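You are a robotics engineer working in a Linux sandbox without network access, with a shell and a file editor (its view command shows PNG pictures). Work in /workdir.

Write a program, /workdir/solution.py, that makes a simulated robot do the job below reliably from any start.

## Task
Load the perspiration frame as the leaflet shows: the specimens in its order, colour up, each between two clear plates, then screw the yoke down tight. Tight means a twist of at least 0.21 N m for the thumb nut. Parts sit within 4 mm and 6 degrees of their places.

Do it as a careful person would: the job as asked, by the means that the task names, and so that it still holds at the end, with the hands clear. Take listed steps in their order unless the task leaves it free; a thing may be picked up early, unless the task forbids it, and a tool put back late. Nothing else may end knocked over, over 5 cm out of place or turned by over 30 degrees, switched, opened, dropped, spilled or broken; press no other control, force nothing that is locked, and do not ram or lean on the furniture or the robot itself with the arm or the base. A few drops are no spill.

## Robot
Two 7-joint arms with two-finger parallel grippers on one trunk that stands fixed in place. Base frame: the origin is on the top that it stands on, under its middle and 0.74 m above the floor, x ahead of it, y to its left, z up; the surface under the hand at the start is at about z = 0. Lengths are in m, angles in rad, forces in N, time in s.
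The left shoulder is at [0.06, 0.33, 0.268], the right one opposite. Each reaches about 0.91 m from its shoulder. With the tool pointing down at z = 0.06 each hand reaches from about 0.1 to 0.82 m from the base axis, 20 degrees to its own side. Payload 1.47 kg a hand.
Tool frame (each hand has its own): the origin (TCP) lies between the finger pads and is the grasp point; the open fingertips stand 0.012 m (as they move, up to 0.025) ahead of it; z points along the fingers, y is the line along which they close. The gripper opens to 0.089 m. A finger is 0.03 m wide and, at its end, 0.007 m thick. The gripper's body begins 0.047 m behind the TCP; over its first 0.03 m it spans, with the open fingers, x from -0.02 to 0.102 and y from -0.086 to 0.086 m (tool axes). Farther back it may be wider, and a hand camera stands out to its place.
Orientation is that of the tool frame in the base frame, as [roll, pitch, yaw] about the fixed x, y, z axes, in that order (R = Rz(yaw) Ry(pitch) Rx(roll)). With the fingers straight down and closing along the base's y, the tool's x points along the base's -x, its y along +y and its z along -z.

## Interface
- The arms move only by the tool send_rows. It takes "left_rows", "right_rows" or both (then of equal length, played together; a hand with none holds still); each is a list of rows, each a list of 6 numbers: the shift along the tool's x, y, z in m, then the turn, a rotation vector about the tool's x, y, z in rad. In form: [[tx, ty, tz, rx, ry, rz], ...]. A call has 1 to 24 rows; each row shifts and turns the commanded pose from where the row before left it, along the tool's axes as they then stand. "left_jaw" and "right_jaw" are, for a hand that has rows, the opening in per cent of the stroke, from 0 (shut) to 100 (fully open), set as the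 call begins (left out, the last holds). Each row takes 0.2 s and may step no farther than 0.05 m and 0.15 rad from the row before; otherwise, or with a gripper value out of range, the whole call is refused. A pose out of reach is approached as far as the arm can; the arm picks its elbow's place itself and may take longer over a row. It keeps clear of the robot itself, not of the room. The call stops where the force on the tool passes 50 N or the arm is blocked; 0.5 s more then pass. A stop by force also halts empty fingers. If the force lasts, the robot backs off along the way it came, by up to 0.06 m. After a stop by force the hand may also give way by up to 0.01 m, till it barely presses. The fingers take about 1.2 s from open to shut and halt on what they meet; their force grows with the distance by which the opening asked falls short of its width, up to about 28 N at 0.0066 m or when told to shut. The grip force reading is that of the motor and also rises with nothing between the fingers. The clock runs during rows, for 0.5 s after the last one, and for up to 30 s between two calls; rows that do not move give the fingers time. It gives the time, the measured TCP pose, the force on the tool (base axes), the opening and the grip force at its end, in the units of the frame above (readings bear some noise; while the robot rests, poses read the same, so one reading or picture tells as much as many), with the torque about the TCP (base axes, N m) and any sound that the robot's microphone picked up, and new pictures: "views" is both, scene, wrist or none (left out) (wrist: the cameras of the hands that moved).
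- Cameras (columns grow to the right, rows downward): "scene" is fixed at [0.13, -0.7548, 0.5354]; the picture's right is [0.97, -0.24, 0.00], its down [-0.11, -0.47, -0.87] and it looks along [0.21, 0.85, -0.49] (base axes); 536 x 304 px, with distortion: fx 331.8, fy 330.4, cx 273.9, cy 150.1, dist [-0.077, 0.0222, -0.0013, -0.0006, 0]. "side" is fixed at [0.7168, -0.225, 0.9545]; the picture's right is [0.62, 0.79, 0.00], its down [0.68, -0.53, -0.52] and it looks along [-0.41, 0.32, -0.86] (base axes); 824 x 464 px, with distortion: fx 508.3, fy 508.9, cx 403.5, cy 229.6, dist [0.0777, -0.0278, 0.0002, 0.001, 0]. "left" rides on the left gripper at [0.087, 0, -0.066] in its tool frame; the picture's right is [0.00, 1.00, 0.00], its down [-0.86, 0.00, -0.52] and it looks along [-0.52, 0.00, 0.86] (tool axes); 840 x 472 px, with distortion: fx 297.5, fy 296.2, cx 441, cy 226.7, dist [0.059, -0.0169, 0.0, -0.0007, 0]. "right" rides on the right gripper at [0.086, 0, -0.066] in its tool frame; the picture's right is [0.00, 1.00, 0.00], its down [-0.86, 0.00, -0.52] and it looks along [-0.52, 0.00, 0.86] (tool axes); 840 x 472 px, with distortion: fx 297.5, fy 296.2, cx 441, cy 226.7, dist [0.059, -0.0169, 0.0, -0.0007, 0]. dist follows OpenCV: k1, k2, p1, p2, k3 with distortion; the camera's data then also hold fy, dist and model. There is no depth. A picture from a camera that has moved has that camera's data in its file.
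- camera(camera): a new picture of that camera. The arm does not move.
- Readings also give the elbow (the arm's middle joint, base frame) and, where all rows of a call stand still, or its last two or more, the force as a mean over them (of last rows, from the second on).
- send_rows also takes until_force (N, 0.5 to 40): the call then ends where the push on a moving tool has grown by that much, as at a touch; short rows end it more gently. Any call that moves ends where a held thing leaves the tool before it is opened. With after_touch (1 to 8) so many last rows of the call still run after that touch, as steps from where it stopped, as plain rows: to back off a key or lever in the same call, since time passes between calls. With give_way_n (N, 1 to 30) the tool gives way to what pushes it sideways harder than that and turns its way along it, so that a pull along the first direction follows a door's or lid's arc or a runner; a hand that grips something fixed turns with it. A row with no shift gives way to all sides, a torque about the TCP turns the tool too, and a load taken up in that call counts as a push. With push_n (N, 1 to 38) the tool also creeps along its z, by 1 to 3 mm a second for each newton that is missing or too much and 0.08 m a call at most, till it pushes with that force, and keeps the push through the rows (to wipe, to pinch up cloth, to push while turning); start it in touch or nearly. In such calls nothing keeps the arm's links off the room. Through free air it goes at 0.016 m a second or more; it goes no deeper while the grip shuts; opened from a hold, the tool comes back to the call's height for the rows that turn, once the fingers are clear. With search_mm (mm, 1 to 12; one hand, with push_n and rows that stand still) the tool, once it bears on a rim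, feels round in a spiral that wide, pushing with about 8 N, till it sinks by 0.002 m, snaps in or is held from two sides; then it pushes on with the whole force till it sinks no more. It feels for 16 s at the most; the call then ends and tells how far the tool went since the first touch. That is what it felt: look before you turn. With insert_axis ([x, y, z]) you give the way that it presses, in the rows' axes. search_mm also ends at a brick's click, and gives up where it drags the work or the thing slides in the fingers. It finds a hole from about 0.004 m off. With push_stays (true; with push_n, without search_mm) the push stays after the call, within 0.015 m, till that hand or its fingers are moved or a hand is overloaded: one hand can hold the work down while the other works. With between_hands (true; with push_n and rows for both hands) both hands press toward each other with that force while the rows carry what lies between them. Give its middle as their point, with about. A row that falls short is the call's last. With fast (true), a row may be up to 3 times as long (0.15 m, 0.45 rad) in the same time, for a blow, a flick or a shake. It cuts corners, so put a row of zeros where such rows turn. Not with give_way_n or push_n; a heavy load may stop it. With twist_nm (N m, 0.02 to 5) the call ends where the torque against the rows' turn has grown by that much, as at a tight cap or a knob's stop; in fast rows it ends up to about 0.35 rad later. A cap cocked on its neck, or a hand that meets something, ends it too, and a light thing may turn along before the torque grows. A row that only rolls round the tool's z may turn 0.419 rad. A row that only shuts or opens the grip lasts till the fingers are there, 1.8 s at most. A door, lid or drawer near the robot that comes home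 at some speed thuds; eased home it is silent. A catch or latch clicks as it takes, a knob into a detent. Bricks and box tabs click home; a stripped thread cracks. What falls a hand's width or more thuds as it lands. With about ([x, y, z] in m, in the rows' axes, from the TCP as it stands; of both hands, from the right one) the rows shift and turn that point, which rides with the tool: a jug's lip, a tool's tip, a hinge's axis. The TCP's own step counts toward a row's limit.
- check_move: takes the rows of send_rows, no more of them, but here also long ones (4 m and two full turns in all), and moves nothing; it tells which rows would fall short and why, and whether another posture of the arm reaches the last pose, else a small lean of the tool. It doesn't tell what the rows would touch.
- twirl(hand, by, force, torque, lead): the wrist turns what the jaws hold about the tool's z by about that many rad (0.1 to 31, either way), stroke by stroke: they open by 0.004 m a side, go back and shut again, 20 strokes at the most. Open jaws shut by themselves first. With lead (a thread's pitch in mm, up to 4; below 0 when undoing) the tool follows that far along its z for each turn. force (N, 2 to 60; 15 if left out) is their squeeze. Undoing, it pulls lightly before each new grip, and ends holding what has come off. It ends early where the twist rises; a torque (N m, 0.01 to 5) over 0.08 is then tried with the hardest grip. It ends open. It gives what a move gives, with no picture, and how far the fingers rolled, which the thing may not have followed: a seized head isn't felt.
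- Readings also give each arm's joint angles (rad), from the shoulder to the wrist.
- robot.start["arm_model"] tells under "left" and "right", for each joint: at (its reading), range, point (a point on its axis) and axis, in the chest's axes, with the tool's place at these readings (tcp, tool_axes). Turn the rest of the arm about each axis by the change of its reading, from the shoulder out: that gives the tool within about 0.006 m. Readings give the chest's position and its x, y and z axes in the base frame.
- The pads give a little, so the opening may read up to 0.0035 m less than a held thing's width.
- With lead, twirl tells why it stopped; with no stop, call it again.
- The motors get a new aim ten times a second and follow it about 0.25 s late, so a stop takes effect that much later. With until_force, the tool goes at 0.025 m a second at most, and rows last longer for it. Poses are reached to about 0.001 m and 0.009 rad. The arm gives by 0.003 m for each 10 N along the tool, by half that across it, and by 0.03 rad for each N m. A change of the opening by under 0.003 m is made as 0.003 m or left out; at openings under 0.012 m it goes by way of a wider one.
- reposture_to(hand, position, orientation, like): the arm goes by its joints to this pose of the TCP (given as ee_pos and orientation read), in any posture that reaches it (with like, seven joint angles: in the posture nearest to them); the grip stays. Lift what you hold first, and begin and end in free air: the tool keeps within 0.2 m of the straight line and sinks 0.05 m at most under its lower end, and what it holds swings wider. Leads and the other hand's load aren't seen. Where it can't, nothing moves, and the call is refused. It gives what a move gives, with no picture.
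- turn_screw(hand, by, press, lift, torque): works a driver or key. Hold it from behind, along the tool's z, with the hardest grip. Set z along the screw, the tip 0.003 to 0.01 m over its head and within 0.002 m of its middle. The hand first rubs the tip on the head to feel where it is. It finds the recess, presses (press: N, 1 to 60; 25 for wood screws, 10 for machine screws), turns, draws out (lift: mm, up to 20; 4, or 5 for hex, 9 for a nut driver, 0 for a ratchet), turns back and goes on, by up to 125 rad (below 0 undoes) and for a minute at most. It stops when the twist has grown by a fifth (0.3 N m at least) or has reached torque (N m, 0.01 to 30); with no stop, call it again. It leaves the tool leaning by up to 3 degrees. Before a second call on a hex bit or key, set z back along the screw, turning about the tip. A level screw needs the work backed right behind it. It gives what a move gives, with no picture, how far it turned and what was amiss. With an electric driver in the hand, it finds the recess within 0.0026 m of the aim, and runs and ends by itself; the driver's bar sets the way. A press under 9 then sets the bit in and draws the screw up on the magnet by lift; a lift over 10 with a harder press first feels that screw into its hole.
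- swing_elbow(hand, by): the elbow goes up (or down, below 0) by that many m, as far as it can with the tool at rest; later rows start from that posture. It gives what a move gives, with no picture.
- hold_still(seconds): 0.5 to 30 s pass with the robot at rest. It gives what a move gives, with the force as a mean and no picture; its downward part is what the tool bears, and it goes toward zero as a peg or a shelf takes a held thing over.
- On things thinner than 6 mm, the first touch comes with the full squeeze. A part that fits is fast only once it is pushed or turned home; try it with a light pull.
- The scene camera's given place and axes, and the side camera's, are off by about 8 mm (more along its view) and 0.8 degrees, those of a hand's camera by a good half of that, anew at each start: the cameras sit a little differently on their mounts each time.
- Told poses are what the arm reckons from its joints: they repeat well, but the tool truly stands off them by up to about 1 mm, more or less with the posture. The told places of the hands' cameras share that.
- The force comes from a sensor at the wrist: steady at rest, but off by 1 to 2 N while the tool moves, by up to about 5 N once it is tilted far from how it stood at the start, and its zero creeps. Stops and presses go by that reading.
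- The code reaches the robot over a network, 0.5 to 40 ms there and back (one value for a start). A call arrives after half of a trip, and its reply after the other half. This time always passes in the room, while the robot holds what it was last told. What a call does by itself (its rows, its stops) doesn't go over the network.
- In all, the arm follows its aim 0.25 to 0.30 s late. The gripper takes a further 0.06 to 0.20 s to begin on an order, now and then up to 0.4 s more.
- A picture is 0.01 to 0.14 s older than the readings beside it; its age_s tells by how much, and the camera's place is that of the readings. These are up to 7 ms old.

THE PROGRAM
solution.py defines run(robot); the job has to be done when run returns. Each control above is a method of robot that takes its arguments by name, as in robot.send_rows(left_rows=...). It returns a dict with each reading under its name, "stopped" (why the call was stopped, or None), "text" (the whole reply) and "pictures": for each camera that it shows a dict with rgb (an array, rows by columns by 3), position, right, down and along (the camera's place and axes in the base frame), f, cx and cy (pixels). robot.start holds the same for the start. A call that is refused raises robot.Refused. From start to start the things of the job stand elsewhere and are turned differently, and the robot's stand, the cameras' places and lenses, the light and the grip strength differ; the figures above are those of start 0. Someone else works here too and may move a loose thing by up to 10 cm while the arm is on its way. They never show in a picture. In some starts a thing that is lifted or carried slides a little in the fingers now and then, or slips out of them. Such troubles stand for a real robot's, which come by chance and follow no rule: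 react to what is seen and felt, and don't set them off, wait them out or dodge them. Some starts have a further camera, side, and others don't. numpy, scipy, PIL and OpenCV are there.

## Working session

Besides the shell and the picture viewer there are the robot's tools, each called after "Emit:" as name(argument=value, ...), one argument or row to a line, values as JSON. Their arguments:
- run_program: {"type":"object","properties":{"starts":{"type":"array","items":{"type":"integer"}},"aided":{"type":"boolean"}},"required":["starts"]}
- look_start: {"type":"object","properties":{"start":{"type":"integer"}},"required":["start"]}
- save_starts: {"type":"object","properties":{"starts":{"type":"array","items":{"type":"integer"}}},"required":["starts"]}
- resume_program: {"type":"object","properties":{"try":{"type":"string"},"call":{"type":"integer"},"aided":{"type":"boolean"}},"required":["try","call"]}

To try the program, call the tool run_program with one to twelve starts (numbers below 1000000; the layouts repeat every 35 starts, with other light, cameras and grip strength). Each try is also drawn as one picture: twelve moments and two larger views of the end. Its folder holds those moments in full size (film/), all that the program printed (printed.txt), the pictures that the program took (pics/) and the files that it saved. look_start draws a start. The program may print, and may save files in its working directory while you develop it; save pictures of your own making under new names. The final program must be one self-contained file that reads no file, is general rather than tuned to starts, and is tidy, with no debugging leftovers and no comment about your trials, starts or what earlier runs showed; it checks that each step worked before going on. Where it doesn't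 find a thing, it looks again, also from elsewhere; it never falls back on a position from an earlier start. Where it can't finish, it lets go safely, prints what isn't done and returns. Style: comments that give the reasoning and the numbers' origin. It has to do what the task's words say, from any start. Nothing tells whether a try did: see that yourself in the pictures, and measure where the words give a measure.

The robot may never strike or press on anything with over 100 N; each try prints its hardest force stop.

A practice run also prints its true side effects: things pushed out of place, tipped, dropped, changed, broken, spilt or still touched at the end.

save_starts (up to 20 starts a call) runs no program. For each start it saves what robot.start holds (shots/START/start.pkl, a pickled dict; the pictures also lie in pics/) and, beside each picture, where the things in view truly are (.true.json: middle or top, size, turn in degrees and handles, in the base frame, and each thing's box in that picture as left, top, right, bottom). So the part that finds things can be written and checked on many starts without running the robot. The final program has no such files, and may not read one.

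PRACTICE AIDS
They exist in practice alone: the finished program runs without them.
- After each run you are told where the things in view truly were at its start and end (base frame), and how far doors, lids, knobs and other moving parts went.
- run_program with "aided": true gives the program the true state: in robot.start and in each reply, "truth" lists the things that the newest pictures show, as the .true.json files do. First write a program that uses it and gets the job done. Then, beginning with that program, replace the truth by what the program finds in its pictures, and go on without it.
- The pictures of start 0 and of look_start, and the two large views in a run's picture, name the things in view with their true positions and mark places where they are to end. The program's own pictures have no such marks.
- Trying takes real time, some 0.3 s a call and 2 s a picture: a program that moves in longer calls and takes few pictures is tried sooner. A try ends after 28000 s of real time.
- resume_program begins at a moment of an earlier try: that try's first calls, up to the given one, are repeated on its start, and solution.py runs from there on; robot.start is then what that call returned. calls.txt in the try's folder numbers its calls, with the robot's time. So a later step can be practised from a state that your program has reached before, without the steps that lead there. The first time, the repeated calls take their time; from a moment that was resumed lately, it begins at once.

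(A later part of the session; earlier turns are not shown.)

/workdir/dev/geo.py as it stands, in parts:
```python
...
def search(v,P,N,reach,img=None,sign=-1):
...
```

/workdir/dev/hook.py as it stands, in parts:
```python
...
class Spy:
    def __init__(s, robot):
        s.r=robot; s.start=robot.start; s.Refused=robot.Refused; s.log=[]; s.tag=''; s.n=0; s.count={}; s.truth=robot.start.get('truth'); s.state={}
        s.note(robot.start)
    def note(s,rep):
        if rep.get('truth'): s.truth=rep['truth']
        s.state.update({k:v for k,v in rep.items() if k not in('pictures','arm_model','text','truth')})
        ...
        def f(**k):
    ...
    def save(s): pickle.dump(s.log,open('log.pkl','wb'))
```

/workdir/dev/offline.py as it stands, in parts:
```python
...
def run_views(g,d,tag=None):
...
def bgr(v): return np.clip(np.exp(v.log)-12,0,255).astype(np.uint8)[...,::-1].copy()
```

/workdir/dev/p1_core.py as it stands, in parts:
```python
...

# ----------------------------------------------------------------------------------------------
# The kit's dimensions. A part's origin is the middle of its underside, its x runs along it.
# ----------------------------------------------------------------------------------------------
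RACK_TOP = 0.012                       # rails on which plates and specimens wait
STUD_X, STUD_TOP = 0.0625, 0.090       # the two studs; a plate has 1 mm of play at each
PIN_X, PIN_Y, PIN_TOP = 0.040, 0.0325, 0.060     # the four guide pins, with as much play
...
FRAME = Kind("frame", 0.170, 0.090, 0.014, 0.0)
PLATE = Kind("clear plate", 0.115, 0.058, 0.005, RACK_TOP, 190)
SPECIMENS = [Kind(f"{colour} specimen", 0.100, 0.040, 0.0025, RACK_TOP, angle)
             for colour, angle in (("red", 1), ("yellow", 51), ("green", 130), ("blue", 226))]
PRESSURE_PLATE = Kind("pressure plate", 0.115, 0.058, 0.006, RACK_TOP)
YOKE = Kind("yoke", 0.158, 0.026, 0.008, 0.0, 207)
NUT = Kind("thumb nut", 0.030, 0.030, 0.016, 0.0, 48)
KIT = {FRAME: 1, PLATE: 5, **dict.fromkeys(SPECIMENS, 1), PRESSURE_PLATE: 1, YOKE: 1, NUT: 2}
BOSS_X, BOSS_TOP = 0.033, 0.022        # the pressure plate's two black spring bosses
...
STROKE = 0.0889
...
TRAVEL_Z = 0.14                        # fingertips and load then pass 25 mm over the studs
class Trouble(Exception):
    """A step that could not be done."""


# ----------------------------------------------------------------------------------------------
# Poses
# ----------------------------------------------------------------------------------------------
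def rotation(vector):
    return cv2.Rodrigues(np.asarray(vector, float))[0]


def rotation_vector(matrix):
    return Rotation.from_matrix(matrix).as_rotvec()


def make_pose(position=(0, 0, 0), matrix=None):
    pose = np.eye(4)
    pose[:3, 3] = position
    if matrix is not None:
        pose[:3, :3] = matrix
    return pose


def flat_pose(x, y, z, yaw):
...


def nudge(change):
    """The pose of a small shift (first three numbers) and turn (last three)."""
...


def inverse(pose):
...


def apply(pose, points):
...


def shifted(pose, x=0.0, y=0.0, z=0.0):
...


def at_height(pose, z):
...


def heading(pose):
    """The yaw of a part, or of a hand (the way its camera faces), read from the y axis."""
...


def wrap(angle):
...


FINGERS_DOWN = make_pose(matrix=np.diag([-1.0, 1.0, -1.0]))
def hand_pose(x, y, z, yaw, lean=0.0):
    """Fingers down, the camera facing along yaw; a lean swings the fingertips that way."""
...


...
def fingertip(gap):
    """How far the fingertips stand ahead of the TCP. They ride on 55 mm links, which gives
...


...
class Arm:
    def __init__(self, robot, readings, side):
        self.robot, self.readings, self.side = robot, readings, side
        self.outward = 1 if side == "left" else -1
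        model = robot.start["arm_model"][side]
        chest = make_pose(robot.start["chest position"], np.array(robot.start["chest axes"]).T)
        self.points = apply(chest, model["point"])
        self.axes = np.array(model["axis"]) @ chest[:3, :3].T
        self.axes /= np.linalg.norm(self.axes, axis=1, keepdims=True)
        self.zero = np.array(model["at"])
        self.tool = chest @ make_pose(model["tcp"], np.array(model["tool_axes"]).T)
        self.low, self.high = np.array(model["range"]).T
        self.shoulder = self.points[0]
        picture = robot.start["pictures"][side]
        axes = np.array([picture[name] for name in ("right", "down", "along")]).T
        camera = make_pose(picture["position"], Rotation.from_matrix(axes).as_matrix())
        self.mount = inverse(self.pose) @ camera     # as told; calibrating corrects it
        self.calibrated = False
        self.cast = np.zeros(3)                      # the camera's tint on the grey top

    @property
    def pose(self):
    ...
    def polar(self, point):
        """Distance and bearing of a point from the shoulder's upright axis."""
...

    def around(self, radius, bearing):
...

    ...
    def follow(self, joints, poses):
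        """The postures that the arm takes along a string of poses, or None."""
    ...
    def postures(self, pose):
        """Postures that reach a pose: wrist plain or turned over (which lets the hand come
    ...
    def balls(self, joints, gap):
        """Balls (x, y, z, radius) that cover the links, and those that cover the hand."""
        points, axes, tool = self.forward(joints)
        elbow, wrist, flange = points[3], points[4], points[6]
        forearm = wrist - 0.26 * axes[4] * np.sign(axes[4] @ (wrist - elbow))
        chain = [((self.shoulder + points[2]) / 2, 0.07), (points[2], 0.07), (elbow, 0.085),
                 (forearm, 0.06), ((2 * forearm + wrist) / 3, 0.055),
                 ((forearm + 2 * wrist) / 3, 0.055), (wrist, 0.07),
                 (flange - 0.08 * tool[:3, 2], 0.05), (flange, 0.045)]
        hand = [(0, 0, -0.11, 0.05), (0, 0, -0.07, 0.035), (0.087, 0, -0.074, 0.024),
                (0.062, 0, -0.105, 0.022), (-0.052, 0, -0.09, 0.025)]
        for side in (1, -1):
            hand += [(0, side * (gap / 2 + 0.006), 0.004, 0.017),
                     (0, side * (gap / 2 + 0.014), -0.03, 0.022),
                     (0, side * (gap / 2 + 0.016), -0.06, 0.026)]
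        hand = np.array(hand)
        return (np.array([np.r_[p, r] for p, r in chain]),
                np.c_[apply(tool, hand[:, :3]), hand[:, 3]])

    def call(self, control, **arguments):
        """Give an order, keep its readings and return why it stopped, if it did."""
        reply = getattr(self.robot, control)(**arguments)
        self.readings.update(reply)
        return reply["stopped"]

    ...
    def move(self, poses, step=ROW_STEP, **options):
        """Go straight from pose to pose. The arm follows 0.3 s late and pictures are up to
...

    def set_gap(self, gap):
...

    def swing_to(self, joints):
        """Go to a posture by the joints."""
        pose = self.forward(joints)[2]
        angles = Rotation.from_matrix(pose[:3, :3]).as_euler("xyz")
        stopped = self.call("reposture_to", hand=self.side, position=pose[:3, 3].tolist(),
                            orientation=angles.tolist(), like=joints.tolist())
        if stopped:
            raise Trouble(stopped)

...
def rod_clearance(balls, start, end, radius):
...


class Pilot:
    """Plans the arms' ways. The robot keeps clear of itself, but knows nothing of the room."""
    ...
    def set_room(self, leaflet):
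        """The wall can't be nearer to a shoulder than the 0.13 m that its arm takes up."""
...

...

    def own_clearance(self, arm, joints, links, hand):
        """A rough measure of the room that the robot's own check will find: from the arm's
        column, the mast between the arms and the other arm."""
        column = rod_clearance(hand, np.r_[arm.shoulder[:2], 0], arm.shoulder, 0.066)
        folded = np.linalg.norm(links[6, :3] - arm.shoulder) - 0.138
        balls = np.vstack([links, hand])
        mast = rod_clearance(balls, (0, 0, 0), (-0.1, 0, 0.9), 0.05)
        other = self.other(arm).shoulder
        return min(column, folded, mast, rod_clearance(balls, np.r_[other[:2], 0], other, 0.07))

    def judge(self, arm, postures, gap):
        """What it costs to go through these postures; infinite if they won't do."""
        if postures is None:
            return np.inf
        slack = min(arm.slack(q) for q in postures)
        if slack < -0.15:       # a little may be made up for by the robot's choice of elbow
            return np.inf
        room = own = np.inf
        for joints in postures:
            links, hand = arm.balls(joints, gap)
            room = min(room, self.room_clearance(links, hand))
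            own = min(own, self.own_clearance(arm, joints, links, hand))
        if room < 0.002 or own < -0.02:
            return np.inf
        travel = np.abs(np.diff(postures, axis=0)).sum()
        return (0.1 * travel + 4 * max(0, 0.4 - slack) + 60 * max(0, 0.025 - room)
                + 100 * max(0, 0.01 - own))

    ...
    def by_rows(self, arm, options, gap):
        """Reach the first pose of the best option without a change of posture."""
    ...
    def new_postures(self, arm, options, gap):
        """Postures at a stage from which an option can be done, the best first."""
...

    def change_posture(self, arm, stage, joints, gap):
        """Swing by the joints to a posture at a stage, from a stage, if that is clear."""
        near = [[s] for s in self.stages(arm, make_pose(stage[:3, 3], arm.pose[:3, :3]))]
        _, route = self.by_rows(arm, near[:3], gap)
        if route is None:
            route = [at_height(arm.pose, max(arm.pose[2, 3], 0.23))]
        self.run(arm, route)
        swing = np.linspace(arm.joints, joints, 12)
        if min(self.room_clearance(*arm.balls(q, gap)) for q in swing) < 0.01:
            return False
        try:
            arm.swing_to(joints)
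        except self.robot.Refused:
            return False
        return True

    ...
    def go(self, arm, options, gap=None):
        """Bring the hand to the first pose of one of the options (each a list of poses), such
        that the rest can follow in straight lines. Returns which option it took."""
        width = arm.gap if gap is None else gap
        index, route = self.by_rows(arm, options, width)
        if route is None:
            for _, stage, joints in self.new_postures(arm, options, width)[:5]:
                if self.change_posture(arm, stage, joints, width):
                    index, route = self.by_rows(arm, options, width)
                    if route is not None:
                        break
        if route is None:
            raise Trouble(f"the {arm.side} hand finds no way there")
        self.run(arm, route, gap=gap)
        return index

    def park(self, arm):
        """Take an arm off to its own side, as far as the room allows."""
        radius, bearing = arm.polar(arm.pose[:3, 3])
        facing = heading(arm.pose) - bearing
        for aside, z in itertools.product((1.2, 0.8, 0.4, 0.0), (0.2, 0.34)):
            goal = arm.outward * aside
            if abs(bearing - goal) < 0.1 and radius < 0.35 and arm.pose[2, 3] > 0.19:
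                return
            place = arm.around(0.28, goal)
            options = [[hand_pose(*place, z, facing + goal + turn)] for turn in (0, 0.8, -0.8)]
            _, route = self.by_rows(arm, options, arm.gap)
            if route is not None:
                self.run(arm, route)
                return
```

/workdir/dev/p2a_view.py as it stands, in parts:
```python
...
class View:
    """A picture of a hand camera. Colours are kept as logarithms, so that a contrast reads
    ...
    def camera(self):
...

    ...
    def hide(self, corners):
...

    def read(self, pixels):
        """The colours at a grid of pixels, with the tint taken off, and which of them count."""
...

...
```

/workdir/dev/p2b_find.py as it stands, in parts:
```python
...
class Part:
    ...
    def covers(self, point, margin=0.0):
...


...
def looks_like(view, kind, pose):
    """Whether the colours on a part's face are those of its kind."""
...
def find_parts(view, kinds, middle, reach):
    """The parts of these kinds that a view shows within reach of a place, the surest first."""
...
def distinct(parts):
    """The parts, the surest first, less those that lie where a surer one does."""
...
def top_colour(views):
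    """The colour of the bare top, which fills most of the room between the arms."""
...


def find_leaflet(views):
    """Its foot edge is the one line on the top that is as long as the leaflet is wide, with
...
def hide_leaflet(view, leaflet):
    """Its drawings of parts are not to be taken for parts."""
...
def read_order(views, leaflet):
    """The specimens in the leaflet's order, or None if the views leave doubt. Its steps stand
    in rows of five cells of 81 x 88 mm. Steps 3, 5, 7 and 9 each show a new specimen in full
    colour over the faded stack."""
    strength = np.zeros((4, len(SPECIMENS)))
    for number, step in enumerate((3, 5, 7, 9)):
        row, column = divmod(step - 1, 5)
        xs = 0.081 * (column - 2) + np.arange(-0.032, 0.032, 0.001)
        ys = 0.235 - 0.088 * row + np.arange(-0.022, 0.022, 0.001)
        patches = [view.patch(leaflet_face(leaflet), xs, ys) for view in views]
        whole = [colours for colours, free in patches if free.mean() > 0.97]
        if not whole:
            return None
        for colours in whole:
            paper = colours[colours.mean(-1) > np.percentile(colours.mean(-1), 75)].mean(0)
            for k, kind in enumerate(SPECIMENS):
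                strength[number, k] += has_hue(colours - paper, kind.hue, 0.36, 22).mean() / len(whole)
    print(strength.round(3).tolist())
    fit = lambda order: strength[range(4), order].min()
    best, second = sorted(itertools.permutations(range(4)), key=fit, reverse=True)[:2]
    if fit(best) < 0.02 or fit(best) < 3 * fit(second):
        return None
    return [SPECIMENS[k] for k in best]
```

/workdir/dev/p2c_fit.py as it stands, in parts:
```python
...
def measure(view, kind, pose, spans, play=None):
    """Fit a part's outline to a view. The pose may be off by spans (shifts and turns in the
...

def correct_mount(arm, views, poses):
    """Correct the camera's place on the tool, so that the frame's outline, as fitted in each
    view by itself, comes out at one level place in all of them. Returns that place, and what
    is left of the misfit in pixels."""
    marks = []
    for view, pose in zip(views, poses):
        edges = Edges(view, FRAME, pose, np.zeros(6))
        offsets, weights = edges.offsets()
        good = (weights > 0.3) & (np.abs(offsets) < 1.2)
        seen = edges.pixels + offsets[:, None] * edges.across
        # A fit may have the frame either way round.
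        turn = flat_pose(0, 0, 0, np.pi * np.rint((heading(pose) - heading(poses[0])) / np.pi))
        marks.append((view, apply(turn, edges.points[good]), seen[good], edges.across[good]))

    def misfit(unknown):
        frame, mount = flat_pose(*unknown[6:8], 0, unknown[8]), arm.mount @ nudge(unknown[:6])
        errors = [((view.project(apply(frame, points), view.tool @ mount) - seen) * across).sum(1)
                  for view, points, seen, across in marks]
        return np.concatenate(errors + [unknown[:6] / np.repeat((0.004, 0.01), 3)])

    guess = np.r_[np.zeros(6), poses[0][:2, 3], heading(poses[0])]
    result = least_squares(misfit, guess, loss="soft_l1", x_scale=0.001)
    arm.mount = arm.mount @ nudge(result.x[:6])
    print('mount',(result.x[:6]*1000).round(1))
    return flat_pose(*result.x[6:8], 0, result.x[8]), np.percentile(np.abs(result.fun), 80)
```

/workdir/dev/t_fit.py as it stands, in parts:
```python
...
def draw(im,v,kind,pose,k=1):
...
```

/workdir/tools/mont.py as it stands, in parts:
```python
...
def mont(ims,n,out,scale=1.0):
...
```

```bash
cd /workdir; python3 - <<'E'
s=open('dev/p1_core.py').read()
# load balls, other arm in the plan
s=s.replace('''        self.cast = np.zeros(3)                      # the camera's tint on the grey top
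''','''        self.cast = np.zeros(3)                      # the camera's tint on the grey top
        self.load = None                             # the kind of part in the fingers
''')
s=s.replace('''        hand = np.array(hand)
        return (np.array([np.r_[p, r] for p, r in chain]),
                np.c_[apply(tool, hand[:, :3]), hand[:, 3]])
''','''        hand = np.array(hand)
        return (np.array([np.r_[p, r] for p, r in chain]),
                np.c_[apply(tool, hand[:, :3]), hand[:, 3]])
''')
old=s[s.index("        hand = [(0, 0, -0.11, 0.05)"):s.index("    def call(self, control")]
s=s.replace(old,'''        return np.array([np.r_[p, r] for p, r in chain]), hand_balls(tool, gap, self.load)

''')
s=s.replace('''

# ----------------------------------------------------------------------------------------------
# One arm''','''

def hand_balls(tool, gap, load=None):
    """Balls (x, y, z, radius) that cover the hand with its camera, and the ends of a load."""
    balls = [(0, 0, -0.11, 0.05), (0, 0, -0.07, 0.035), (0.087, 0, -0.074, 0.024),
             (0.062, 0, -0.105, 0.022), (-0.052, 0, -0.09, 0.025)]
    for side in (1, -1):
        balls += [(0, side * (gap / 2 + 0.006), 0.004, 0.017),
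                  (0, side * (gap / 2 + 0.014), -0.03, 0.022),
                  (0, side * (gap / 2 + 0.016), -0.06, 0.026)]
        if load:
            balls.append((side * (load.length - load.width) / 2, 0, 0.02, load.width / 2))
    balls = np.array(balls)
    return np.c_[apply(tool, balls[:, :3]), balls[:, 3]]


# ----------------------------------------------------------------------------------------------
# One arm''',1)
s=s.replace('''        """Balls (x, y, z, radius) that cover the links, and those that cover the hand."""''','''        """Balls that cover the links, and those that cover the hand."""''')
old=s[s.index("    def own_clearance"):s.index("    def judge")]
s=s.replace(old,'''    def own_clearance(self, arm, links, hand, other):
        """A rough measure of the room that the robot's own check will find: from the arm's
        column, the mast between the arms, and the other arm with its column."""
        column = rod_clearance(hand, np.r_[arm.shoulder[:2], 0], arm.shoulder, 0.066)
        folded = np.linalg.norm(links[6, :3] - arm.shoulder) - 0.138
        balls = np.vstack([links, hand])
        mast = rod_clearance(balls, (0, 0, 0), (-0.1, 0, 0.9), 0.05)
        shoulder = self.other(arm).shoulder
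        apart = np.linalg.norm(balls[:, None, :3] - other[:, :3], axis=2) - other[:, 3]
        return min(column, folded, mast, (apart.min(1) - balls[:, 3]).min() - 0.01,
                   rod_clearance(balls, np.r_[shoulder[:2], 0], shoulder, 0.07))

''')
s=s.replace('''        room = own = np.inf
''','''        room = own = np.inf
        other = np.vstack(self.other(arm).balls(self.other(arm).joints, STROKE))
''').replace("self.own_clearance(arm, joints, links, hand)","self.own_clearance(arm, links, hand, other)")
old=s[s.index("    def park(self, arm):"):]
s=s.replace(old,'''    def park(self, arm):
        """Take an arm off to its own side or, where a wall is there, up along the wall."""
        radius, bearing = arm.polar(arm.pose[:3, 3])
        facing = heading(arm.pose) - bearing
        for far, aside, z in ((0.28, 1.3, 0.22), (0.28, 0.9, 0.22), (0.42, 0.0, 0.46)):
            place = arm.around(far, arm.outward * aside)
            if np.linalg.norm(arm.pose[:3, 3] - np.r_[place, z]) < 0.02:
                return
            options = [[hand_pose(*place, z, facing + arm.outward * aside + turn)]
                       for turn in (0, 0.8, -0.8, 1.6, -1.6)]
            _, route = self.by_rows(arm, options, arm.gap)
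            if route is not None:
                self.run(arm, route)
                return
''')
open('dev/p1_core.py','w').write(s)
E
cat > dev/p3_job.py <<'E'


# ----------------------------------------------------------------------------------------------
# The job
# ----------------------------------------------------------------------------------------------
HALF_TURN = flat_pose(0, 0, 0, np.pi)
NEAR, FAR = 0.22, 0.70       # the ring round a shoulder that an upright hand reaches with ease
SURE = 0.55                  # this share of an outline on edges is a fit; chance gives a third
SPARE_GAP = 0.014            # leaves a finger 7 mm to the part and more to its neighbours
SQUEEZE = 0.008              # over the 6.6 mm that give the full grip


def pinch(part, turn):
    """The tool's pose for a pinch across a part's middle. The fingertips come just under a thin
    part on its rails, and stay clear of the top and of what a part will be set on."""
    tips = {PLATE: -0.0005, PRESSURE_PLATE: 0.0, YOKE: 0.001, NUT: 0.005}.get(part.kind, -0.001)
    tips = max(tips, 0.0005 - part.place[2])
    return part.pose @ flat_pose(0, 0, tips + fingertip(part.kind.width), turn) @ FINGERS_DOWN


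def nearest_turn(pose, like):
    """A part's pose, or the same turned end for end, whichever is more like the other."""
    return pose if abs(wrap(heading(pose) - heading(like))) < np.pi / 2 else pose @ HALF_TURN


class Job:
    def __init__(self, robot):
        self.robot, self.pilot = robot, Pilot(robot)
        self.wanted = dict(KIT)     # how many of each kind are still lying about
        self.parts = []             # those of them whose place is known
        self.frame = None           # the frame's pose
        self.stack = FRAME.thickness

    # ---- looking

    def look(self, arm):
        return View(arm, self.robot.camera(camera=arm.side)["pictures"][arm.side])

    def look_around(self, x, y):
        """Four pictures all round from each hand. Until the wall is known the elbows stay
        upright, and only the last joint turns."""
        arms = sorted(self.pilot.arms, key=lambda arm: arm.outward * arm.pose[1, 3])
        views = []
        for arm in arms:
            self.pilot.run(arm, [at_height(arm.pose, 0.38)], gap=STROKE)
            joints = arm.postures(hand_pose(x, arm.outward * y, 0.38, np.pi))[0]
            for angle in np.copysign(1, arm.joints[6]) * np.array([2.4, 0.8, -0.8, -2.4]):
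                joints[6] = angle
                arm.swing_to(joints)
                views.append(self.look(arm))
        return views

    def look_at(self, point, z=0.3):
        """A view from above a place, or from as near to that as an arm gets with ease."""
        for arm in sorted(self.pilot.arms, key=lambda arm: abs(arm.polar(point)[0] - 0.45)):
            radius, bearing = arm.polar(point)
            place = arm.around(np.clip(radius, 0.27, 0.6), bearing)
            turns = (0.7, -0.7, 1.4, -1.4) if radius > 0.6 else (np.pi, 2.3, -2.3, 1.5, -1.5)
            options = [[hand_pose(*place, height, bearing + turn)]
                       for height in (z, 0.38) for turn in turns]
            try:
                self.go(arm, options)
                return self.look(arm)
            except NoWay:
                continue
        return None

    def note(self, view, middle, reach):
        """Bring the list of parts up to date with a view, and return those that it shows."""
        hide_leaflet(view, self.pilot.leaflet)
        seen = find_parts(view, [kind for kind in KIT if self.wanted[kind]], middle, reach)
        for part in seen:       # a look from far aside counts for less
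            part.score -= np.hypot(*(part.place - view.camera[:3, 3])[:2])
        frames = [part for part in seen if part.kind is FRAME]
        if frames and (self.frame is None or frames[0].score > 0.5
                       and np.linalg.norm(frames[0].place - self.frame[:3, 3]) > 0.02):
            self.frame = frames[0].pose
        seen = [part for part in seen if part.kind is not FRAME and not (
            self.frame is not None and Part(FRAME, self.frame).covers(part.place))]
        for part in self.parts:
            part.score -= 0.01  # and so does an older one
        self.parts = distinct(seen + self.parts)
        return seen

    def known(self, kind):
        return [part for part in self.parts if part.kind is kind][:self.wanted[kind]]

    def hunt(self, found, near=None):
        """Look over the top from one place after another, until found() is true."""
        places = [np.array([x, y, 0]) for x in (0.3, 0.55, 0.75) for y in (0, 0.3, -0.3, 0.6, -0.6)]
        places = [p for p in places if apply(inverse(self.pilot.leaflet), p)[0] < 0.1]
        if near is not None:
            places = [near] + sorted(places, key=lambda p: np.linalg.norm(p - near))
        for place in places:
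            if found():
                break
            view = self.look_at(place)
            if view:
                self.note(view, place, 0.4)
        return found()

    def survey(self):
        """Find the leaflet, the frame and the parts. Returns the specimens' order."""
        views = []
        for x, y in ((0.40, 0.27), (0.48, 0.20), (0.34, 0.30)):
            views += self.look_around(x, y)
            for arm in self.pilot.arms:
                grey = top_colour([view for view in views if view.arm is arm])
                arm.cast = arm.cast + grey - grey.mean()
            leaflet = find_leaflet(views)
            if leaflet is not None:
                break
        else:
            raise Trouble("the leaflet is not to be seen")
        self.pilot.set_room(leaflet)
        for view in views:
            self.note(view, view.camera[:3, 3] - 0.12 * view.tool[:3, 0], 0.48)
        log('survey', leaflet[:2, 3], [(k.name, len(self.known(k))) for k in KIT if k is not FRAME and len(self.known(k)) < KIT[k]], self.frame is not None)  #DBG
        if not self.hunt(lambda: self.frame is not None):
            raise Trouble("the frame is not to be seen")
        return self.read_leaflet()

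    def read_leaflet(self):
        """Face the page from the front, leaning so that it lies clear of the fingers."""
        leaflet, views = self.pilot.leaflet, []
        for before, aside, z, lean in ((0.06, -0.05, 0.36, 0.45), (0.0, -0.08, 0.34, 0.3),
                                       (0.06, 0.05, 0.38, 0.6), (0.12, 0.0, 0.36, 0.3)):
            options = [[leaflet @ hand_pose(-before, aside, z, turn, lean)]
                       for turn in (0, 0.3, -0.3)]
            for arm in sorted(self.pilot.arms,
                              key=lambda arm: abs(arm.polar(options[0][0][:3, 3])[0] - 0.5)):
                try:
                    self.go(arm, options)
                except NoWay:
                    continue
                views.append(self.look(arm))
                order = read_order(views, leaflet)
                if order:
                    return order
                break
        raise Trouble("the leaflet's order can't be read")

    def calibrate(self, arm):
        """Find where the camera truly sits on the tool, from views of the frame with the hand
        turned far apart. The camera stands over the frame, so that no side of it shows."""
        for _ in range(3):
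            views, poses = [], []
            bearing = arm.polar(self.frame[:3, 3])[1]
            sweep = np.copysign(1, wrap(heading(arm.pose) - bearing))
            for turn, z, lean in ((1.3, 0.27, -0.3), (2.5, 0.22, -0.38), (3.8, 0.3, -0.25),
                                  (5.0, 0.23, -0.38)):
                options = []
                for change in (0, 0.4, -0.4, 0.8, -0.8):
                    tool = hand_pose(0, 0, 0, bearing + sweep * turn + change, lean)
                    eye = np.r_[self.frame[:2, 3], z]
                    options.append([shifted(tool, *(eye - (tool @ arm.mount)[:3, 3]))])
                try:
                    self.go(arm, options)
                except NoWay:
                    continue
                view = self.look(arm)
                for frame in find_parts(view, [FRAME], self.frame[:3, 3], 0.22)[:1]:
                    pose, support = measure(view, FRAME, frame.pose, (.005, .005, .006, 0, 0, .05),
                                            (0, 0, 0, .015, .015, 0))
                    log('  calib', support, six(pose))  #DBG
                    if support > SURE:
                        views.append(view)
                        poses.append(pose)
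                        self.frame = flat_pose(*pose[:2, 3], 0, heading(pose))
            if len(views) >= 3:
                mount, frame, misfit = fit_mount(arm, views, poses)
                log('calibrated', arm.side, misfit, six(inverse(arm.mount) @ mount), six(frame))  #DBG
                if misfit < 1.2:
                    arm.mount, arm.calibrated, self.frame = mount, True, frame
                    return
            self.find_frame()
        raise Trouble(f"the {arm.side} camera can't be calibrated")

    def find_frame(self):
        last, self.frame = self.frame, None
        if not self.hunt(lambda: self.frame is not None, last[:3, 3]):
            self.frame = last
            raise Trouble("the frame is not to be seen")

    # ---- moving

    def go(self, arm, options, gap=None):
        self.pilot.park(self.pilot.other(arm))
        return self.pilot.go(arm, options, gap)

    def strain(self, arm, point):
        """How awkward a place is for an arm; 0 in its easy ring."""
        radius = arm.polar(point)[0]
        return (radius < NEAR) + 10 * max(0, NEAR - radius) + 100 * max(0, radius - FAR)

    def elbow_room(self, tool, gap):
        """How far the hand keeps from the frame's studs and pins."""
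        balls = hand_balls(inverse(self.frame) @ tool, gap)
        posts = [(x, 0, STUD_TOP) for x in (STUD_X, -STUD_X)]
        posts += itertools.product((PIN_X, -PIN_X), (PIN_Y, -PIN_Y), [PIN_TOP])
        return min(rod_clearance(balls, (x, y, 0), (x, y, z), 0.004) for x, y, z in posts)

    # ---- picking up

    def approach(self, kind, x):
        """Bring the handiest arm over the handiest part of a kind, if possible in a posture
        that serves at the frame as well. Returns the arm, the part and the pinch's turn."""
        def effort(choice):
            arm, part = choice
            return (self.strain(arm, part.place) + self.strain(arm, self.frame[:3, 3])
                    + 0.3 * abs(arm.polar(part.place)[0] - 0.45) + 0.3 * (not arm.calibrated)
                    + 0.2 * (arm.polar(arm.pose[:3, 3])[1] * arm.outward > 0.85))

        gap = kind.width + SPARE_GAP
        for arm, part in sorted(itertools.product(self.pilot.arms, self.known(kind)), key=effort):
            turns = np.arange(8) * np.pi / 4 if kind is NUT else (0, np.pi)
            room = [min(0.01, self.elbow_room(pinch(part, turn), gap)) for turn in turns]
            turns = [turn for turn, left in zip(turns, room) if left > max(room) - 0.003]
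            picks = [[at_height(pinch(part, turn), TRAVEL_Z), pinch(part, turn)] for turn in turns]
            if not self.pilot.in_reach(arm, picks, gap):
                continue
            if not arm.calibrated:
                self.calibrate(arm)
            seat = self.frame @ make_pose((x, 0, self.stack))
            ends = [pinch(Part(kind, seat), turn) for turn in (0, np.pi)]
            whole = [pick + [pick[0], at_height(end, TRAVEL_Z), end]
                     for pick in picks for end in ends]
            for options in (whole, picks):
                try:
                    index = self.go(arm, options, gap)
                    return arm, part, turns[index * len(picks) // len(options)]
                except NoWay:
                    continue
        raise Trouble(f"no {kind.name} is in reach")

    def size_up(self, arm, part, reach):
        """Measure a part that lies under the hand. Returns whether it is still there."""
        view = self.look(arm)
        turn = 0 if part.kind is NUT else 10 * reach
        pose, support = measure(view, part.kind, part.pose, (reach, reach, 0, 0, 0, turn),
                                (0, 0, .001, 0, 0, 0))
        log('  size', part.kind.name, round(support, 2), six(inverse(part.pose) @ pose), truth=(part.kind, pose))  #DBG
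        if support > SURE and looks_like(view, part.kind, pose):
            part.pose = flat_pose(*pose[:2, 3], part.place[2], heading(pose))
            return True
        self.parts.remove(part)
        self.note(view, part.place, 0.22)
        return False

    def fetch(self, kind, x):
        """Pick up a part. Returns the arm that holds it and its pose in the tool's axes."""
        last = None
        for _ in range(8):
            if not self.hunt(lambda: self.known(kind), last):
                break
            arm, part, turn = self.approach(kind, x)
            last = part.place
            # It may be moved at any time, so it is measured from above and again from close by.
            if not self.size_up(arm, part, 0.018):
                continue
            self.pilot.run(arm, [at_height(pinch(part, turn), TRAVEL_Z),
                                 shifted(pinch(part, turn), z=0.03)])
            if not self.size_up(arm, part, 0.005):
                continue
            tool = pinch(part, turn)
            self.pilot.run(arm, [shifted(tool, z=0.024)])
            arm.move([tool], step=0.004, until_force=4)
            log('  low', six(inverse(tool) @ arm.pose))  #DBG
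            if arm.pose[2, 3] < tool[2, 3] + 0.0015:
                arm.set_gap(kind.width - SQUEEZE)
                grip = inverse(arm.pose) @ part.pose @ flat_pose(0, 0, 0, turn)
                grip = make_pose(grip[:3, 3] * (1, 0, 1), FINGERS_DOWN[:3, :3])
                if arm.holds(kind):
                    arm.load = kind
                    self.pilot.run(arm, [shifted(arm.pose, z=0.02), at_height(arm.pose, TRAVEL_Z)])
                    if arm.holds(kind):
                        self.parts.remove(part)
                        return arm, grip
            log('  pick failed', arm.gap)  #DBG
            self.let_go(arm, kind)
        raise Trouble(f"a {kind.name} can't be found and picked up")

    def let_go(self, arm, kind):
        arm.set_gap(kind.width + SPARE_GAP)
        arm.load = None
        self.pilot.run(arm, [at_height(arm.pose, max(TRAVEL_Z, arm.pose[2, 3]))])

    # ---- setting down

    def aim(self, arm, kind, grip):
        """From above the frame, measure the part in the fingers and the frame in one picture:
        what is left of the camera's error then cancels. Returns the part's pose in the tool's
        axes, or None if it isn't made out, and whether the frame is where it was."""
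        view = self.look(arm)
        pitch = 0 if kind is NUT else 0.2
        pose, support = measure(view, kind, view.tool @ grip, (.012, 0, .004, 0, pitch, 0),
                                (0, .001, 0, .005, .02, 0 if kind is NUT else .005))
        view.hide(apply(pose, list(itertools.product(
            *[(size / 2 + 0.002, -size / 2 - 0.002) for size in (kind.length, kind.width)],
            (0, kind.thickness + 0.002)))))
        frame, borne = measure(view, FRAME, self.frame, (.006, .006, 0, 0, 0, .04))
        log('  aim', round(support, 2), six(inverse(view.tool @ grip) @ pose), 'frame', round(borne, 2), six(inverse(self.frame) @ frame)[[0, 1, 5]], truth=(kind, pose))  #DBG
        if borne > SURE:
            self.frame = frame
        return inverse(view.tool) @ pose if support > SURE else None, borne > SURE

    def lower(self, arm, grip, seat):
        """Lower a held part until it touches. Returns how far over its seat that is. It creeps
        past the tops of the studs and the pins and onto the seat, and is steered back onto its
        line before each of them."""
        for level, depth in ((STUD_TOP, 0.004), (PIN_TOP, 0.005), (seat[2, 3], 0.003)):
            if level < seat[2, 3] or 0 < level - seat[2, 3] < 0.008:
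                continue
            tool = at_height(seat, level) @ inverse(grip)
            if (arm.move([shifted(tool, z=0.003)], step=0.005, until_force=4)
                    or arm.move([shifted(tool, z=0.002), shifted(tool, z=-depth)], step=0.0012,
                                until_force=3)):
                break
        log('  lowered', six(inverse(seat) @ arm.pose @ grip), arm.force, arm.readings[arm.side + '_torque'])  #DBG
        return (arm.pose @ grip)[2, 3] - seat[2, 3]

    def over_frame(self, arm, kind, grip, x):
        """Carry a part over its place. Returns its pose in the tool's axes and its seat."""
        for _ in range(4):
            seats = [self.frame @ flat_pose(x, 0, self.stack, turn) for turn in (0, np.pi)]
            options = [[at_height(seat, STUD_TOP + 0.012) @ inverse(grip), seat @ inverse(grip)]
                       for seat in seats]
            index = self.go(arm, options)
            if not arm.holds(kind):
                raise Dropped
            held, in_place = self.aim(arm, kind, grip)
            grip = grip if held is None else held
            if in_place:
                return grip, self.frame @ flat_pose(x, 0, self.stack, index * np.pi)
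            self.find_frame()
        raise Trouble("the frame can't be measured")

    def lay(self, kind, height):
        """Lay a part of a kind on the stack, which then is higher by height."""
        log('LAY', kind.name)  #DBG
        arm, grip = self.fetch(kind, 0)
        for _ in range(5):
            grip, seat = self.over_frame(arm, kind, grip, 0)
            self.pilot.run(arm, [at_height(seat, STUD_TOP + 0.008) @ inverse(grip)])
            if self.lower(arm, grip, seat) < 0.003:
                break
            self.pilot.run(arm, [shifted(arm.pose, z=STUD_TOP + 0.012 - (arm.pose @ grip)[2, 3])])
        else:
            raise Trouble(f"the {kind.name} doesn't go into the frame")
        self.let_go(arm, kind)
        self.wanted[kind] -= 1
        self.stack += height
        log('  laid', truth=(kind, seat), view=self.look(arm))  #DBG
        return arm
E
python3 - <<'E'
s=open('/workdir/dev/p1_core.py').read()
s=s.replace('''    """A step that could not be done."""
''','''    """A step that could not be done."""


class NoWay(Trouble):
    """An arm can't get to a pose."""


class Dropped(Trouble):
    """The fingers have lost their part."""
''')
s=s.replace('''raise Trouble(f"the {arm.side} hand finds no way there")''','''raise NoWay(f"the {arm.side} hand finds no way there")''')
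s=s.replace('''    def swing_to(self''','''    def holds(self, kind):
        """The pads give a little, so the opening may read 3.5 mm under a part's width."""
        return -0.0045 < self.gap - kind.width < 0.002

    def swing_to(self''')
s=s.replace('''    def change_posture(''','''    def in_reach(self, arm, options, gap):
        """Whether some posture does one of the options, wherever the other arm is now."""
        return any(self.judge(arm, arm.follow(joints, poses[::-1]), gap, alone=True) < np.inf
                   for poses in options for joints in arm.postures(poses[-1]))

    def change_posture(''')
s=s.replace("def judge(self, arm, postures, gap):","def judge(self, arm, postures, gap, alone=False):")
s=s.replace('''        other = np.vstack(self.other(arm).balls(self.other(arm).joints, STROKE))
''','''        other = np.vstack(self.other(arm).balls(self.other(arm).joints, STROKE))
        other = other[:1] if alone else other
''')
s=s.replace("for _, stage, joints in self.new_postures(arm, options, width)[:5]:","for _, stage, joints in self.new_postures(arm, options, width)[:5]:\n                log('  reposture', arm.side, joints)  #DBG")
open('/workdir/dev/p1_core.py','w').write(s)
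s=open('/workdir/dev/p2c_fit.py').read()
s=s.replace("def correct_mount(","def fit_mount(").replace('''Correct the camera's place on the tool, so that the frame's outline, as fitted in each
    view by itself, comes out at one level place in all of them. Returns that place, and what
    is left of the misfit in pixels."""''','''The camera's place on the tool with which the frame's outline, as fitted in each view
    by itself, comes out at one level place in all of them. Returns the two places, and what
    is left of the misfit in pixels."""''')
old=s[s.index("    arm.mount = arm.mount @ nudge(result"):]
s=s.replace(old,'''    return (arm.mount @ nudge(result.x[:6]), flat_pose(*result.x[6:8], 0, result.x[8]),
            np.percentile(np.abs(result.fun), 80))
''')
open('/workdir/dev/p2c_fit.py','w').write(s)
s=open('/workdir/dev/p2b_find.py').read()
s=s.replace("    print(strength.round(3).tolist())\n","    log('  read', strength.round(3).tolist())  #DBG\n").replace("kind.hue, 0.36, 22","kind.hue, 0.32, 22")
open('/workdir/dev/p2b_find.py','w').write(s)
s=open('/workdir/dev/hook.py').read()
s+='''
np.set_printoptions(precision=2,suppress=True,linewidth=200)
SPY=None
NM={'frame':'frame base','clear plate':'acrylic plate','pressure plate':'pressure plate','yoke':'yoke bar','thumb nut':'thumb nut'}
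def six(p): return np.r_[p[:3,3]*1000,np.degrees(rotation_vector(p[:3,:3]))].round(1)
def log(*a,truth=None,view=None):
    x=[]
    if truth and SPY and SPY.truth:
        k,p=truth; c=[t for t in SPY.truth if t['name']==NM.get(k.name,'webbing specimen')]
        if c:
            t=min(c,key=lambda t:np.linalg.norm(np.array(t['centre'])-p[:3,3])); d=apply(inverse(p),t['centre'])*1000
            x=['| true',d[:2].round(1),'foot %.1f'%(t['foot_top_z'][0]*1000-p[2,3]*1000),'yaw %.1f'%np.degrees(wrap(2*(np.radians(t['yaw'])-heading(p)))/2),'tilt',t['tilt']]
    print('[%d]'%(SPY.n if SPY else 0),*a,*x)
'''
s=s.replace("s.note(robot.start)\n","s.note(robot.start)\n        global SPY; SPY=s\n",1)
s=s.replace("s.n+=1\n","s.n+=1\n            if name=='camera':\n                import sys; f=sys._getframe(2); s.tag=f.f_code.co_name\n",1)
open('/workdir/dev/hook.py','w').write(s)
E
cat > dev/main_dev.py <<'E'

def run(robot):
    robot=Spy(robot); job=Job(robot); t=time.time()
    try:
        order=job.survey(); log([k.name for k in order])
        for k in order: job.lay(PLATE,0.005); job.lay(k,0.0025)
        job.lay(PLATE,0.005); job.lay(PRESSURE_PLATE,BOSS_TOP); job.lay(YOKE,0.008)
    finally:
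        robot.save(); print('real',time.time()-t)
E
cat > dev/build.sh <<'E'
cd /workdir/dev; cat p1_core.py p2a_view.py p2b_find.py p2c_fit.py p3_job.py hook.py ${1:-main_dev.py} > ../solution.py; python3 -m pyflakes ../solution.py 2>/dev/null; python3 -m py_compile ../solution.py
E
sh dev/build.sh
```

```text
(no output)
```

Emit:
run_program(
  starts=[0],
  aided=true,
)

```text
start 0: the program crashed; ended at 165 s after 102 calls; force stops 0; side effects: none; picture: runs/010_start0/film.png
truly, at the start (base frame, m): frame base middle [0.297, 0.099, 0.045], turned -125.0 degrees; acrylic plate middle [0.26, 0.269, 0.015], turned 20.0 degrees; webbing specimen middle [0.263, -0.204, 0.013], turned -1.0 degrees; acrylic plate middle [0.228, 0.354, 0.015], turned 20.0 degrees; webbing specimen middle [0.266, -0.058, 0.013], turned -1.0 degrees; acrylic plate middle [0.197, 0.438, 0.015], turned 20.0 degrees; webbing specimen middle [0.262, -0.277, 0.013], turned -1.0 degrees; acrylic plate middle [0.459, 0.398, 0.015], turned 13.0 degrees; webbing specimen middle [0.265, -0.131, 0.013], turned -1.0 degrees; acrylic plate middle [0.438, 0.485, 0.015], turned 13.0 degrees; pressure plate middle [0.479, 0.31, 0.023], turned 13.0 degrees; yoke bar middle [0.449, -0.105, 0.004], turned -62.0 degrees; thumb nut middle [0.404, -0.258, 0.008], turned 9.0 degrees; thumb nut middle [0.443, 0.128, 0.008], turned -60.0 degrees; plate rest middle [0.459, 0.398, 0.006], turned -77.0 degrees; plate rest middle [0.264, -0.168, 0.006], turned -91.0 degrees
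truly, at the end (base frame, m): frame base middle [0.297, 0.099, 0.045], turned -125.0 degrees; acrylic plate middle [0.298, 0.098, 0.017], turned 54.0 degrees; webbing specimen middle [0.263, -0.204, 0.013], turned -1.0 degrees; acrylic plate middle [0.228, 0.354, 0.015], turned 20.0 degrees; webbing specimen middle [0.266, -0.058, 0.013], turned -1.0 degrees; acrylic plate middle [0.197, 0.438, 0.015], turned 20.0 degrees; webbing specimen middle [0.262, -0.277, 0.013], turned -1.0 degrees; acrylic plate middle [0.459, 0.398, 0.015], turned 13.0 degrees; webbing specimen middle [0.265, -0.131, 0.013], turned -1.0 degrees; acrylic plate middle [0.438, 0.485, 0.015], turned 13.0 degrees; pressure plate middle [0.479, 0.31, 0.023], turned 13.0 degrees; yoke bar middle [0.449, -0.105, 0.004], turned -62.0 degrees; thumb nut middle [0.404, -0.258, 0.008], turned 9.0 degrees; thumb nut middle [0.443, 0.128, 0.008], turned -60.0 degrees; plate rest middle [0.264, -0.168, 0.006], turned -91.0 degrees; plate rest middle [0.228, 0.354, 0.006], turned -70.0 degrees
 foot 0.0 yaw -0.1 tilt 0
[58] LAY red specimen
[61]   size red specimen 1.0 [-7.2  7.7  2.2  0.   0.  -1.8] | true [ 0.6 -0.3] foot -2.2 yaw 0.8 tilt 0
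[63]   size red specimen 0.5 [ 0.1 -0.2 -0.7  0.   0.  -0. ] | true [ 0.6 -0.1] foot 0.7 yaw 0.9 tilt 0
[66]   size red specimen 0.98 [-2.2 -0.6  2.1  0.   0.  -1.9] | true [0.7 0.3] foot -2.1 yaw 0.9 tilt 0
[68]   size red specimen 0.56 [-1.9  0.   0.6  0.   0.  -0.1] | true [2.5 0.3] foot -0.6 yaw 1.0 tilt 0
[70]   low [ 0.4 -0.1 -7.4 -0.  -0.3  0.1]
[70]   pick failed 0.054
[75]   size red specimen 0.65 [-0.7  0.1  0.6  0.   0.   0.1] | true [3.3 0.2] foot -0.6 yaw 0.9 tilt 0
[77]   size red specimen 0.42 [2.5 0.  0.4 0.  0.  0.1] | true [0.8 0.2] foot -0.4 yaw 0.8 tilt 0
[80]   size red specimen 0.65 [-4.7  0.3  0.9  0.   0.  -1.9] | true [ 3.4 -0.2] foot -0.9 yaw 0.9 tilt 0
[82]   size red specimen 0.5 [ 3.1  0.2 -1.2  0.   0.  -0.1] | true [ 0.3 -0.4] foot 1.2 yaw 1.0 tilt 0
[85]   size red specimen 1.0 [-2.4 -0.1  2.3  0.   0.  -1.9] | true [ 1.1 -0.1] foot -2.3 yaw 0.9 tilt 0
[87]   size red specimen 0.5 [ 0.9 -0.1 -0.9  0.   0.   0. ] | true [ 0.3 -0. ] foot 0.9 yaw 0.9 tilt 0
[90]   size red specimen 0.69 [-3.8 -0.1  0.3  0.   0.  -1.9] | true [ 2.8 -0. ] foot -0.3 yaw 0.9 tilt 0
[92]   size red specimen 0.38 [ 1.8 -0.3  0.8  0.   0.   0.1] | true [1.  0.3] foot -0.8 yaw 0.8 tilt 0
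[95]   size red specimen 1.0 [-2.5 -0.1  2.   0.   0.  -1.9] | true [ 0.7 -0. ] foot -2.0 yaw 0.9 tilt 0
[97]   size red specimen 0.54 [-2.2 -0.2  1.   0.   0.  -0. ] | true [2.9 0.2] foot -1.0 yaw 0.9 tilt 0
[100]   size red specimen 1.0 [-2.3 -0.2  2.2  0.   0.  -1.9] | true [0.9 0.2] foot -2.2 yaw 0.9 tilt 0
[102]   size red specimen 0.42 [-0.2 -0.5  0.5  0.   0.   0. ] | true [1.1 0.6] foot -0.5 yaw 0.9 tilt 0
real 130.0434308052063
Traceback (most recent call last):
  File "solution.py", line 1357, in run
    for k in order: job.lay(PLATE,0.005); job.lay(k,0.0025)
                                          ~~~~~~~^^^^^^^^^^
  File "solution.py", line 1297, in lay
    arm, grip = self.fetch(kind, 0)
                ~~~~~~~~~~^^^^^^^^^
  File "solution.py", line 1237, in fetch
    raise Trouble(f"a {kind.name} can't be found and picked up")
<run_path>.Trouble: a red specimen can't be found and picked up
```

```bash
cd /workdir; head -22 runs/010_start0/printed.txt; cat > dev/t_show.py <<'E'
import sys; sys.path.insert(0,'/workdir/dev')
from t_fit import *
import re
def load_run(d):
    vs=run_views(g,d)
    for a in {v.arm for v in vs}:
        m=top_colour([v for v in vs if v.arm is a and v.meta['tag']=='look_around']); a.cast=m-m.mean()
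    for l in open(d+'/printed.txt'):
        m=re.search(r'calibrated (\w+) \S+ \[(.*?)\]',l)
        if m:
            x=np.array(m[2].split(),float); a=[v.arm for v in vs if v.arm.side==m[1]][0]; a.mount=a.mount@nudge(np.r_[x[:3]/1000,np.radians(x[3:])])
    return {v.meta['n']:v for v in vs}
def crop(v,items,box=(270,10),k=2,size=(300,400)):
    im=cv2.resize(bgr(v),None,fx=k,fy=k,interpolation=cv2.INTER_CUBIC)
    for kd,p in items: draw(im,v,kd,p,k)
    return im[k*box[1]:k*(box[1]+size[1]),k*box[0]:k*(box[0]+size[0])]
E
python3 - <<'E'
import sys; sys.path.insert(0,'dev')
from t_show import *
V=load_run('runs/010_start0'); ims=[]
for n in (61,63):
    v=V[n]; p,q=measure(v,SPECIMENS[0],flat_pose(.263,-.204,.012,-0.017),(.005,.005,0,0,0,.05),(0,0,.001,0,0,0)); print(six(p),q)
    ims.append(crop(v,[(SPECIMENS[0],p)],(330,60),4,(220,330)))
mont(ims,2,'view/a.png')
E
```

```text
[18] survey [0.57 0.02] [] True
[24]   read [[0.114, 0.0, 0.0, 0.0], [0.007, 0.0, 0.0, 0.084], [0.002, 0.118, 0.0, 0.0], [0.003, 0.001, 0.071, 0.0]]
[24] ['red specimen', 'blue specimen', 'yellow specimen', 'green specimen']
[24] LAY clear plate
[27]   calib 0.9375 [294.1  92.    0.1  -0.4   0.1  54.9]
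[30]   calib 0.8958333333333334 [292.4  94.5   0.8  -0.3  -0.2  54.9]
[33]   calib 0.9375 [291.3 102.8  -0.3   0.   -0.1  54.7]
[36]   calib 0.9166666666666666 [299.  104.6   0.6   0.4  -0.2  54.9]
[36] calibrated right 0.41062983831313693 [ 4.4  1.3  0.6 -0.1  0.3  1. ] [297.4  98.4   0.    0.    0.   53.9]
[39]   size clear plate 0.9 [-12.2  -0.7   0.3   0.    0.   -2.8] | true [-0.  -0.7] foot -0.3 yaw 0.3 tilt 0
[41]   size clear plate 0.85 [-0.3  0.2  1.2  0.   0.  -0. ] | true [ 0.3 -0.9] foot -1.2 yaw 0.4 tilt 0
[43]   low [ 0.2 -0.1  0.3  0.1  0.   0.2]
[48]   aim 0.6 [-1.2 -0.4  1.1 -0.  -0.9 -0. ] frame 1.0 [0.4 0.2 0.2] | true [ 1.  -0.1] foot -1.0 yaw 0.7 tilt 0
[55]   lowered [-0.4  0.4  2.1  0.  -0.3 -0.1] [-0.2 -0.2  0.3] [0.02, -0.02, 0.01]
[58]   laid | true [0.4 1. ] foot 0.0 yaw -0.1 tilt 0
[58] LAY red specimen
[61]   size red specimen 1.0 [-7.2  7.7  2.2  0.   0.  -1.8] | true [ 0.6 -0.3] foot -2.2 yaw 0.8 tilt 0
[63]   size red specimen 0.5 [ 0.1 -0.2 -0.7  0.   0.  -0. ] | true [ 0.6 -0.1] foot 0.7 yaw 0.9 tilt 0
[66]   size red specimen 0.98 [-2.2 -0.6  2.1  0.   0.  -1.9] | true [0.7 0.3] foot -2.1 yaw 0.9 tilt 0
[68]   size red specimen 0.56 [-1.9  0.   0.6  0.   0.  -0.1] | true [2.5 0.3] foot -0.6 yaw 1.0 tilt 0
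[70]   low [ 0.4 -0.1 -7.4 -0.  -0.3  0.1]
[70]   pick failed 0.054
[ 262.42 -203.49   14.22    0.      0.     -1.8 ] 1.0
[ 262.29 -203.78   11.84    0.      0.     -1.84] 0.3958333333333333
```

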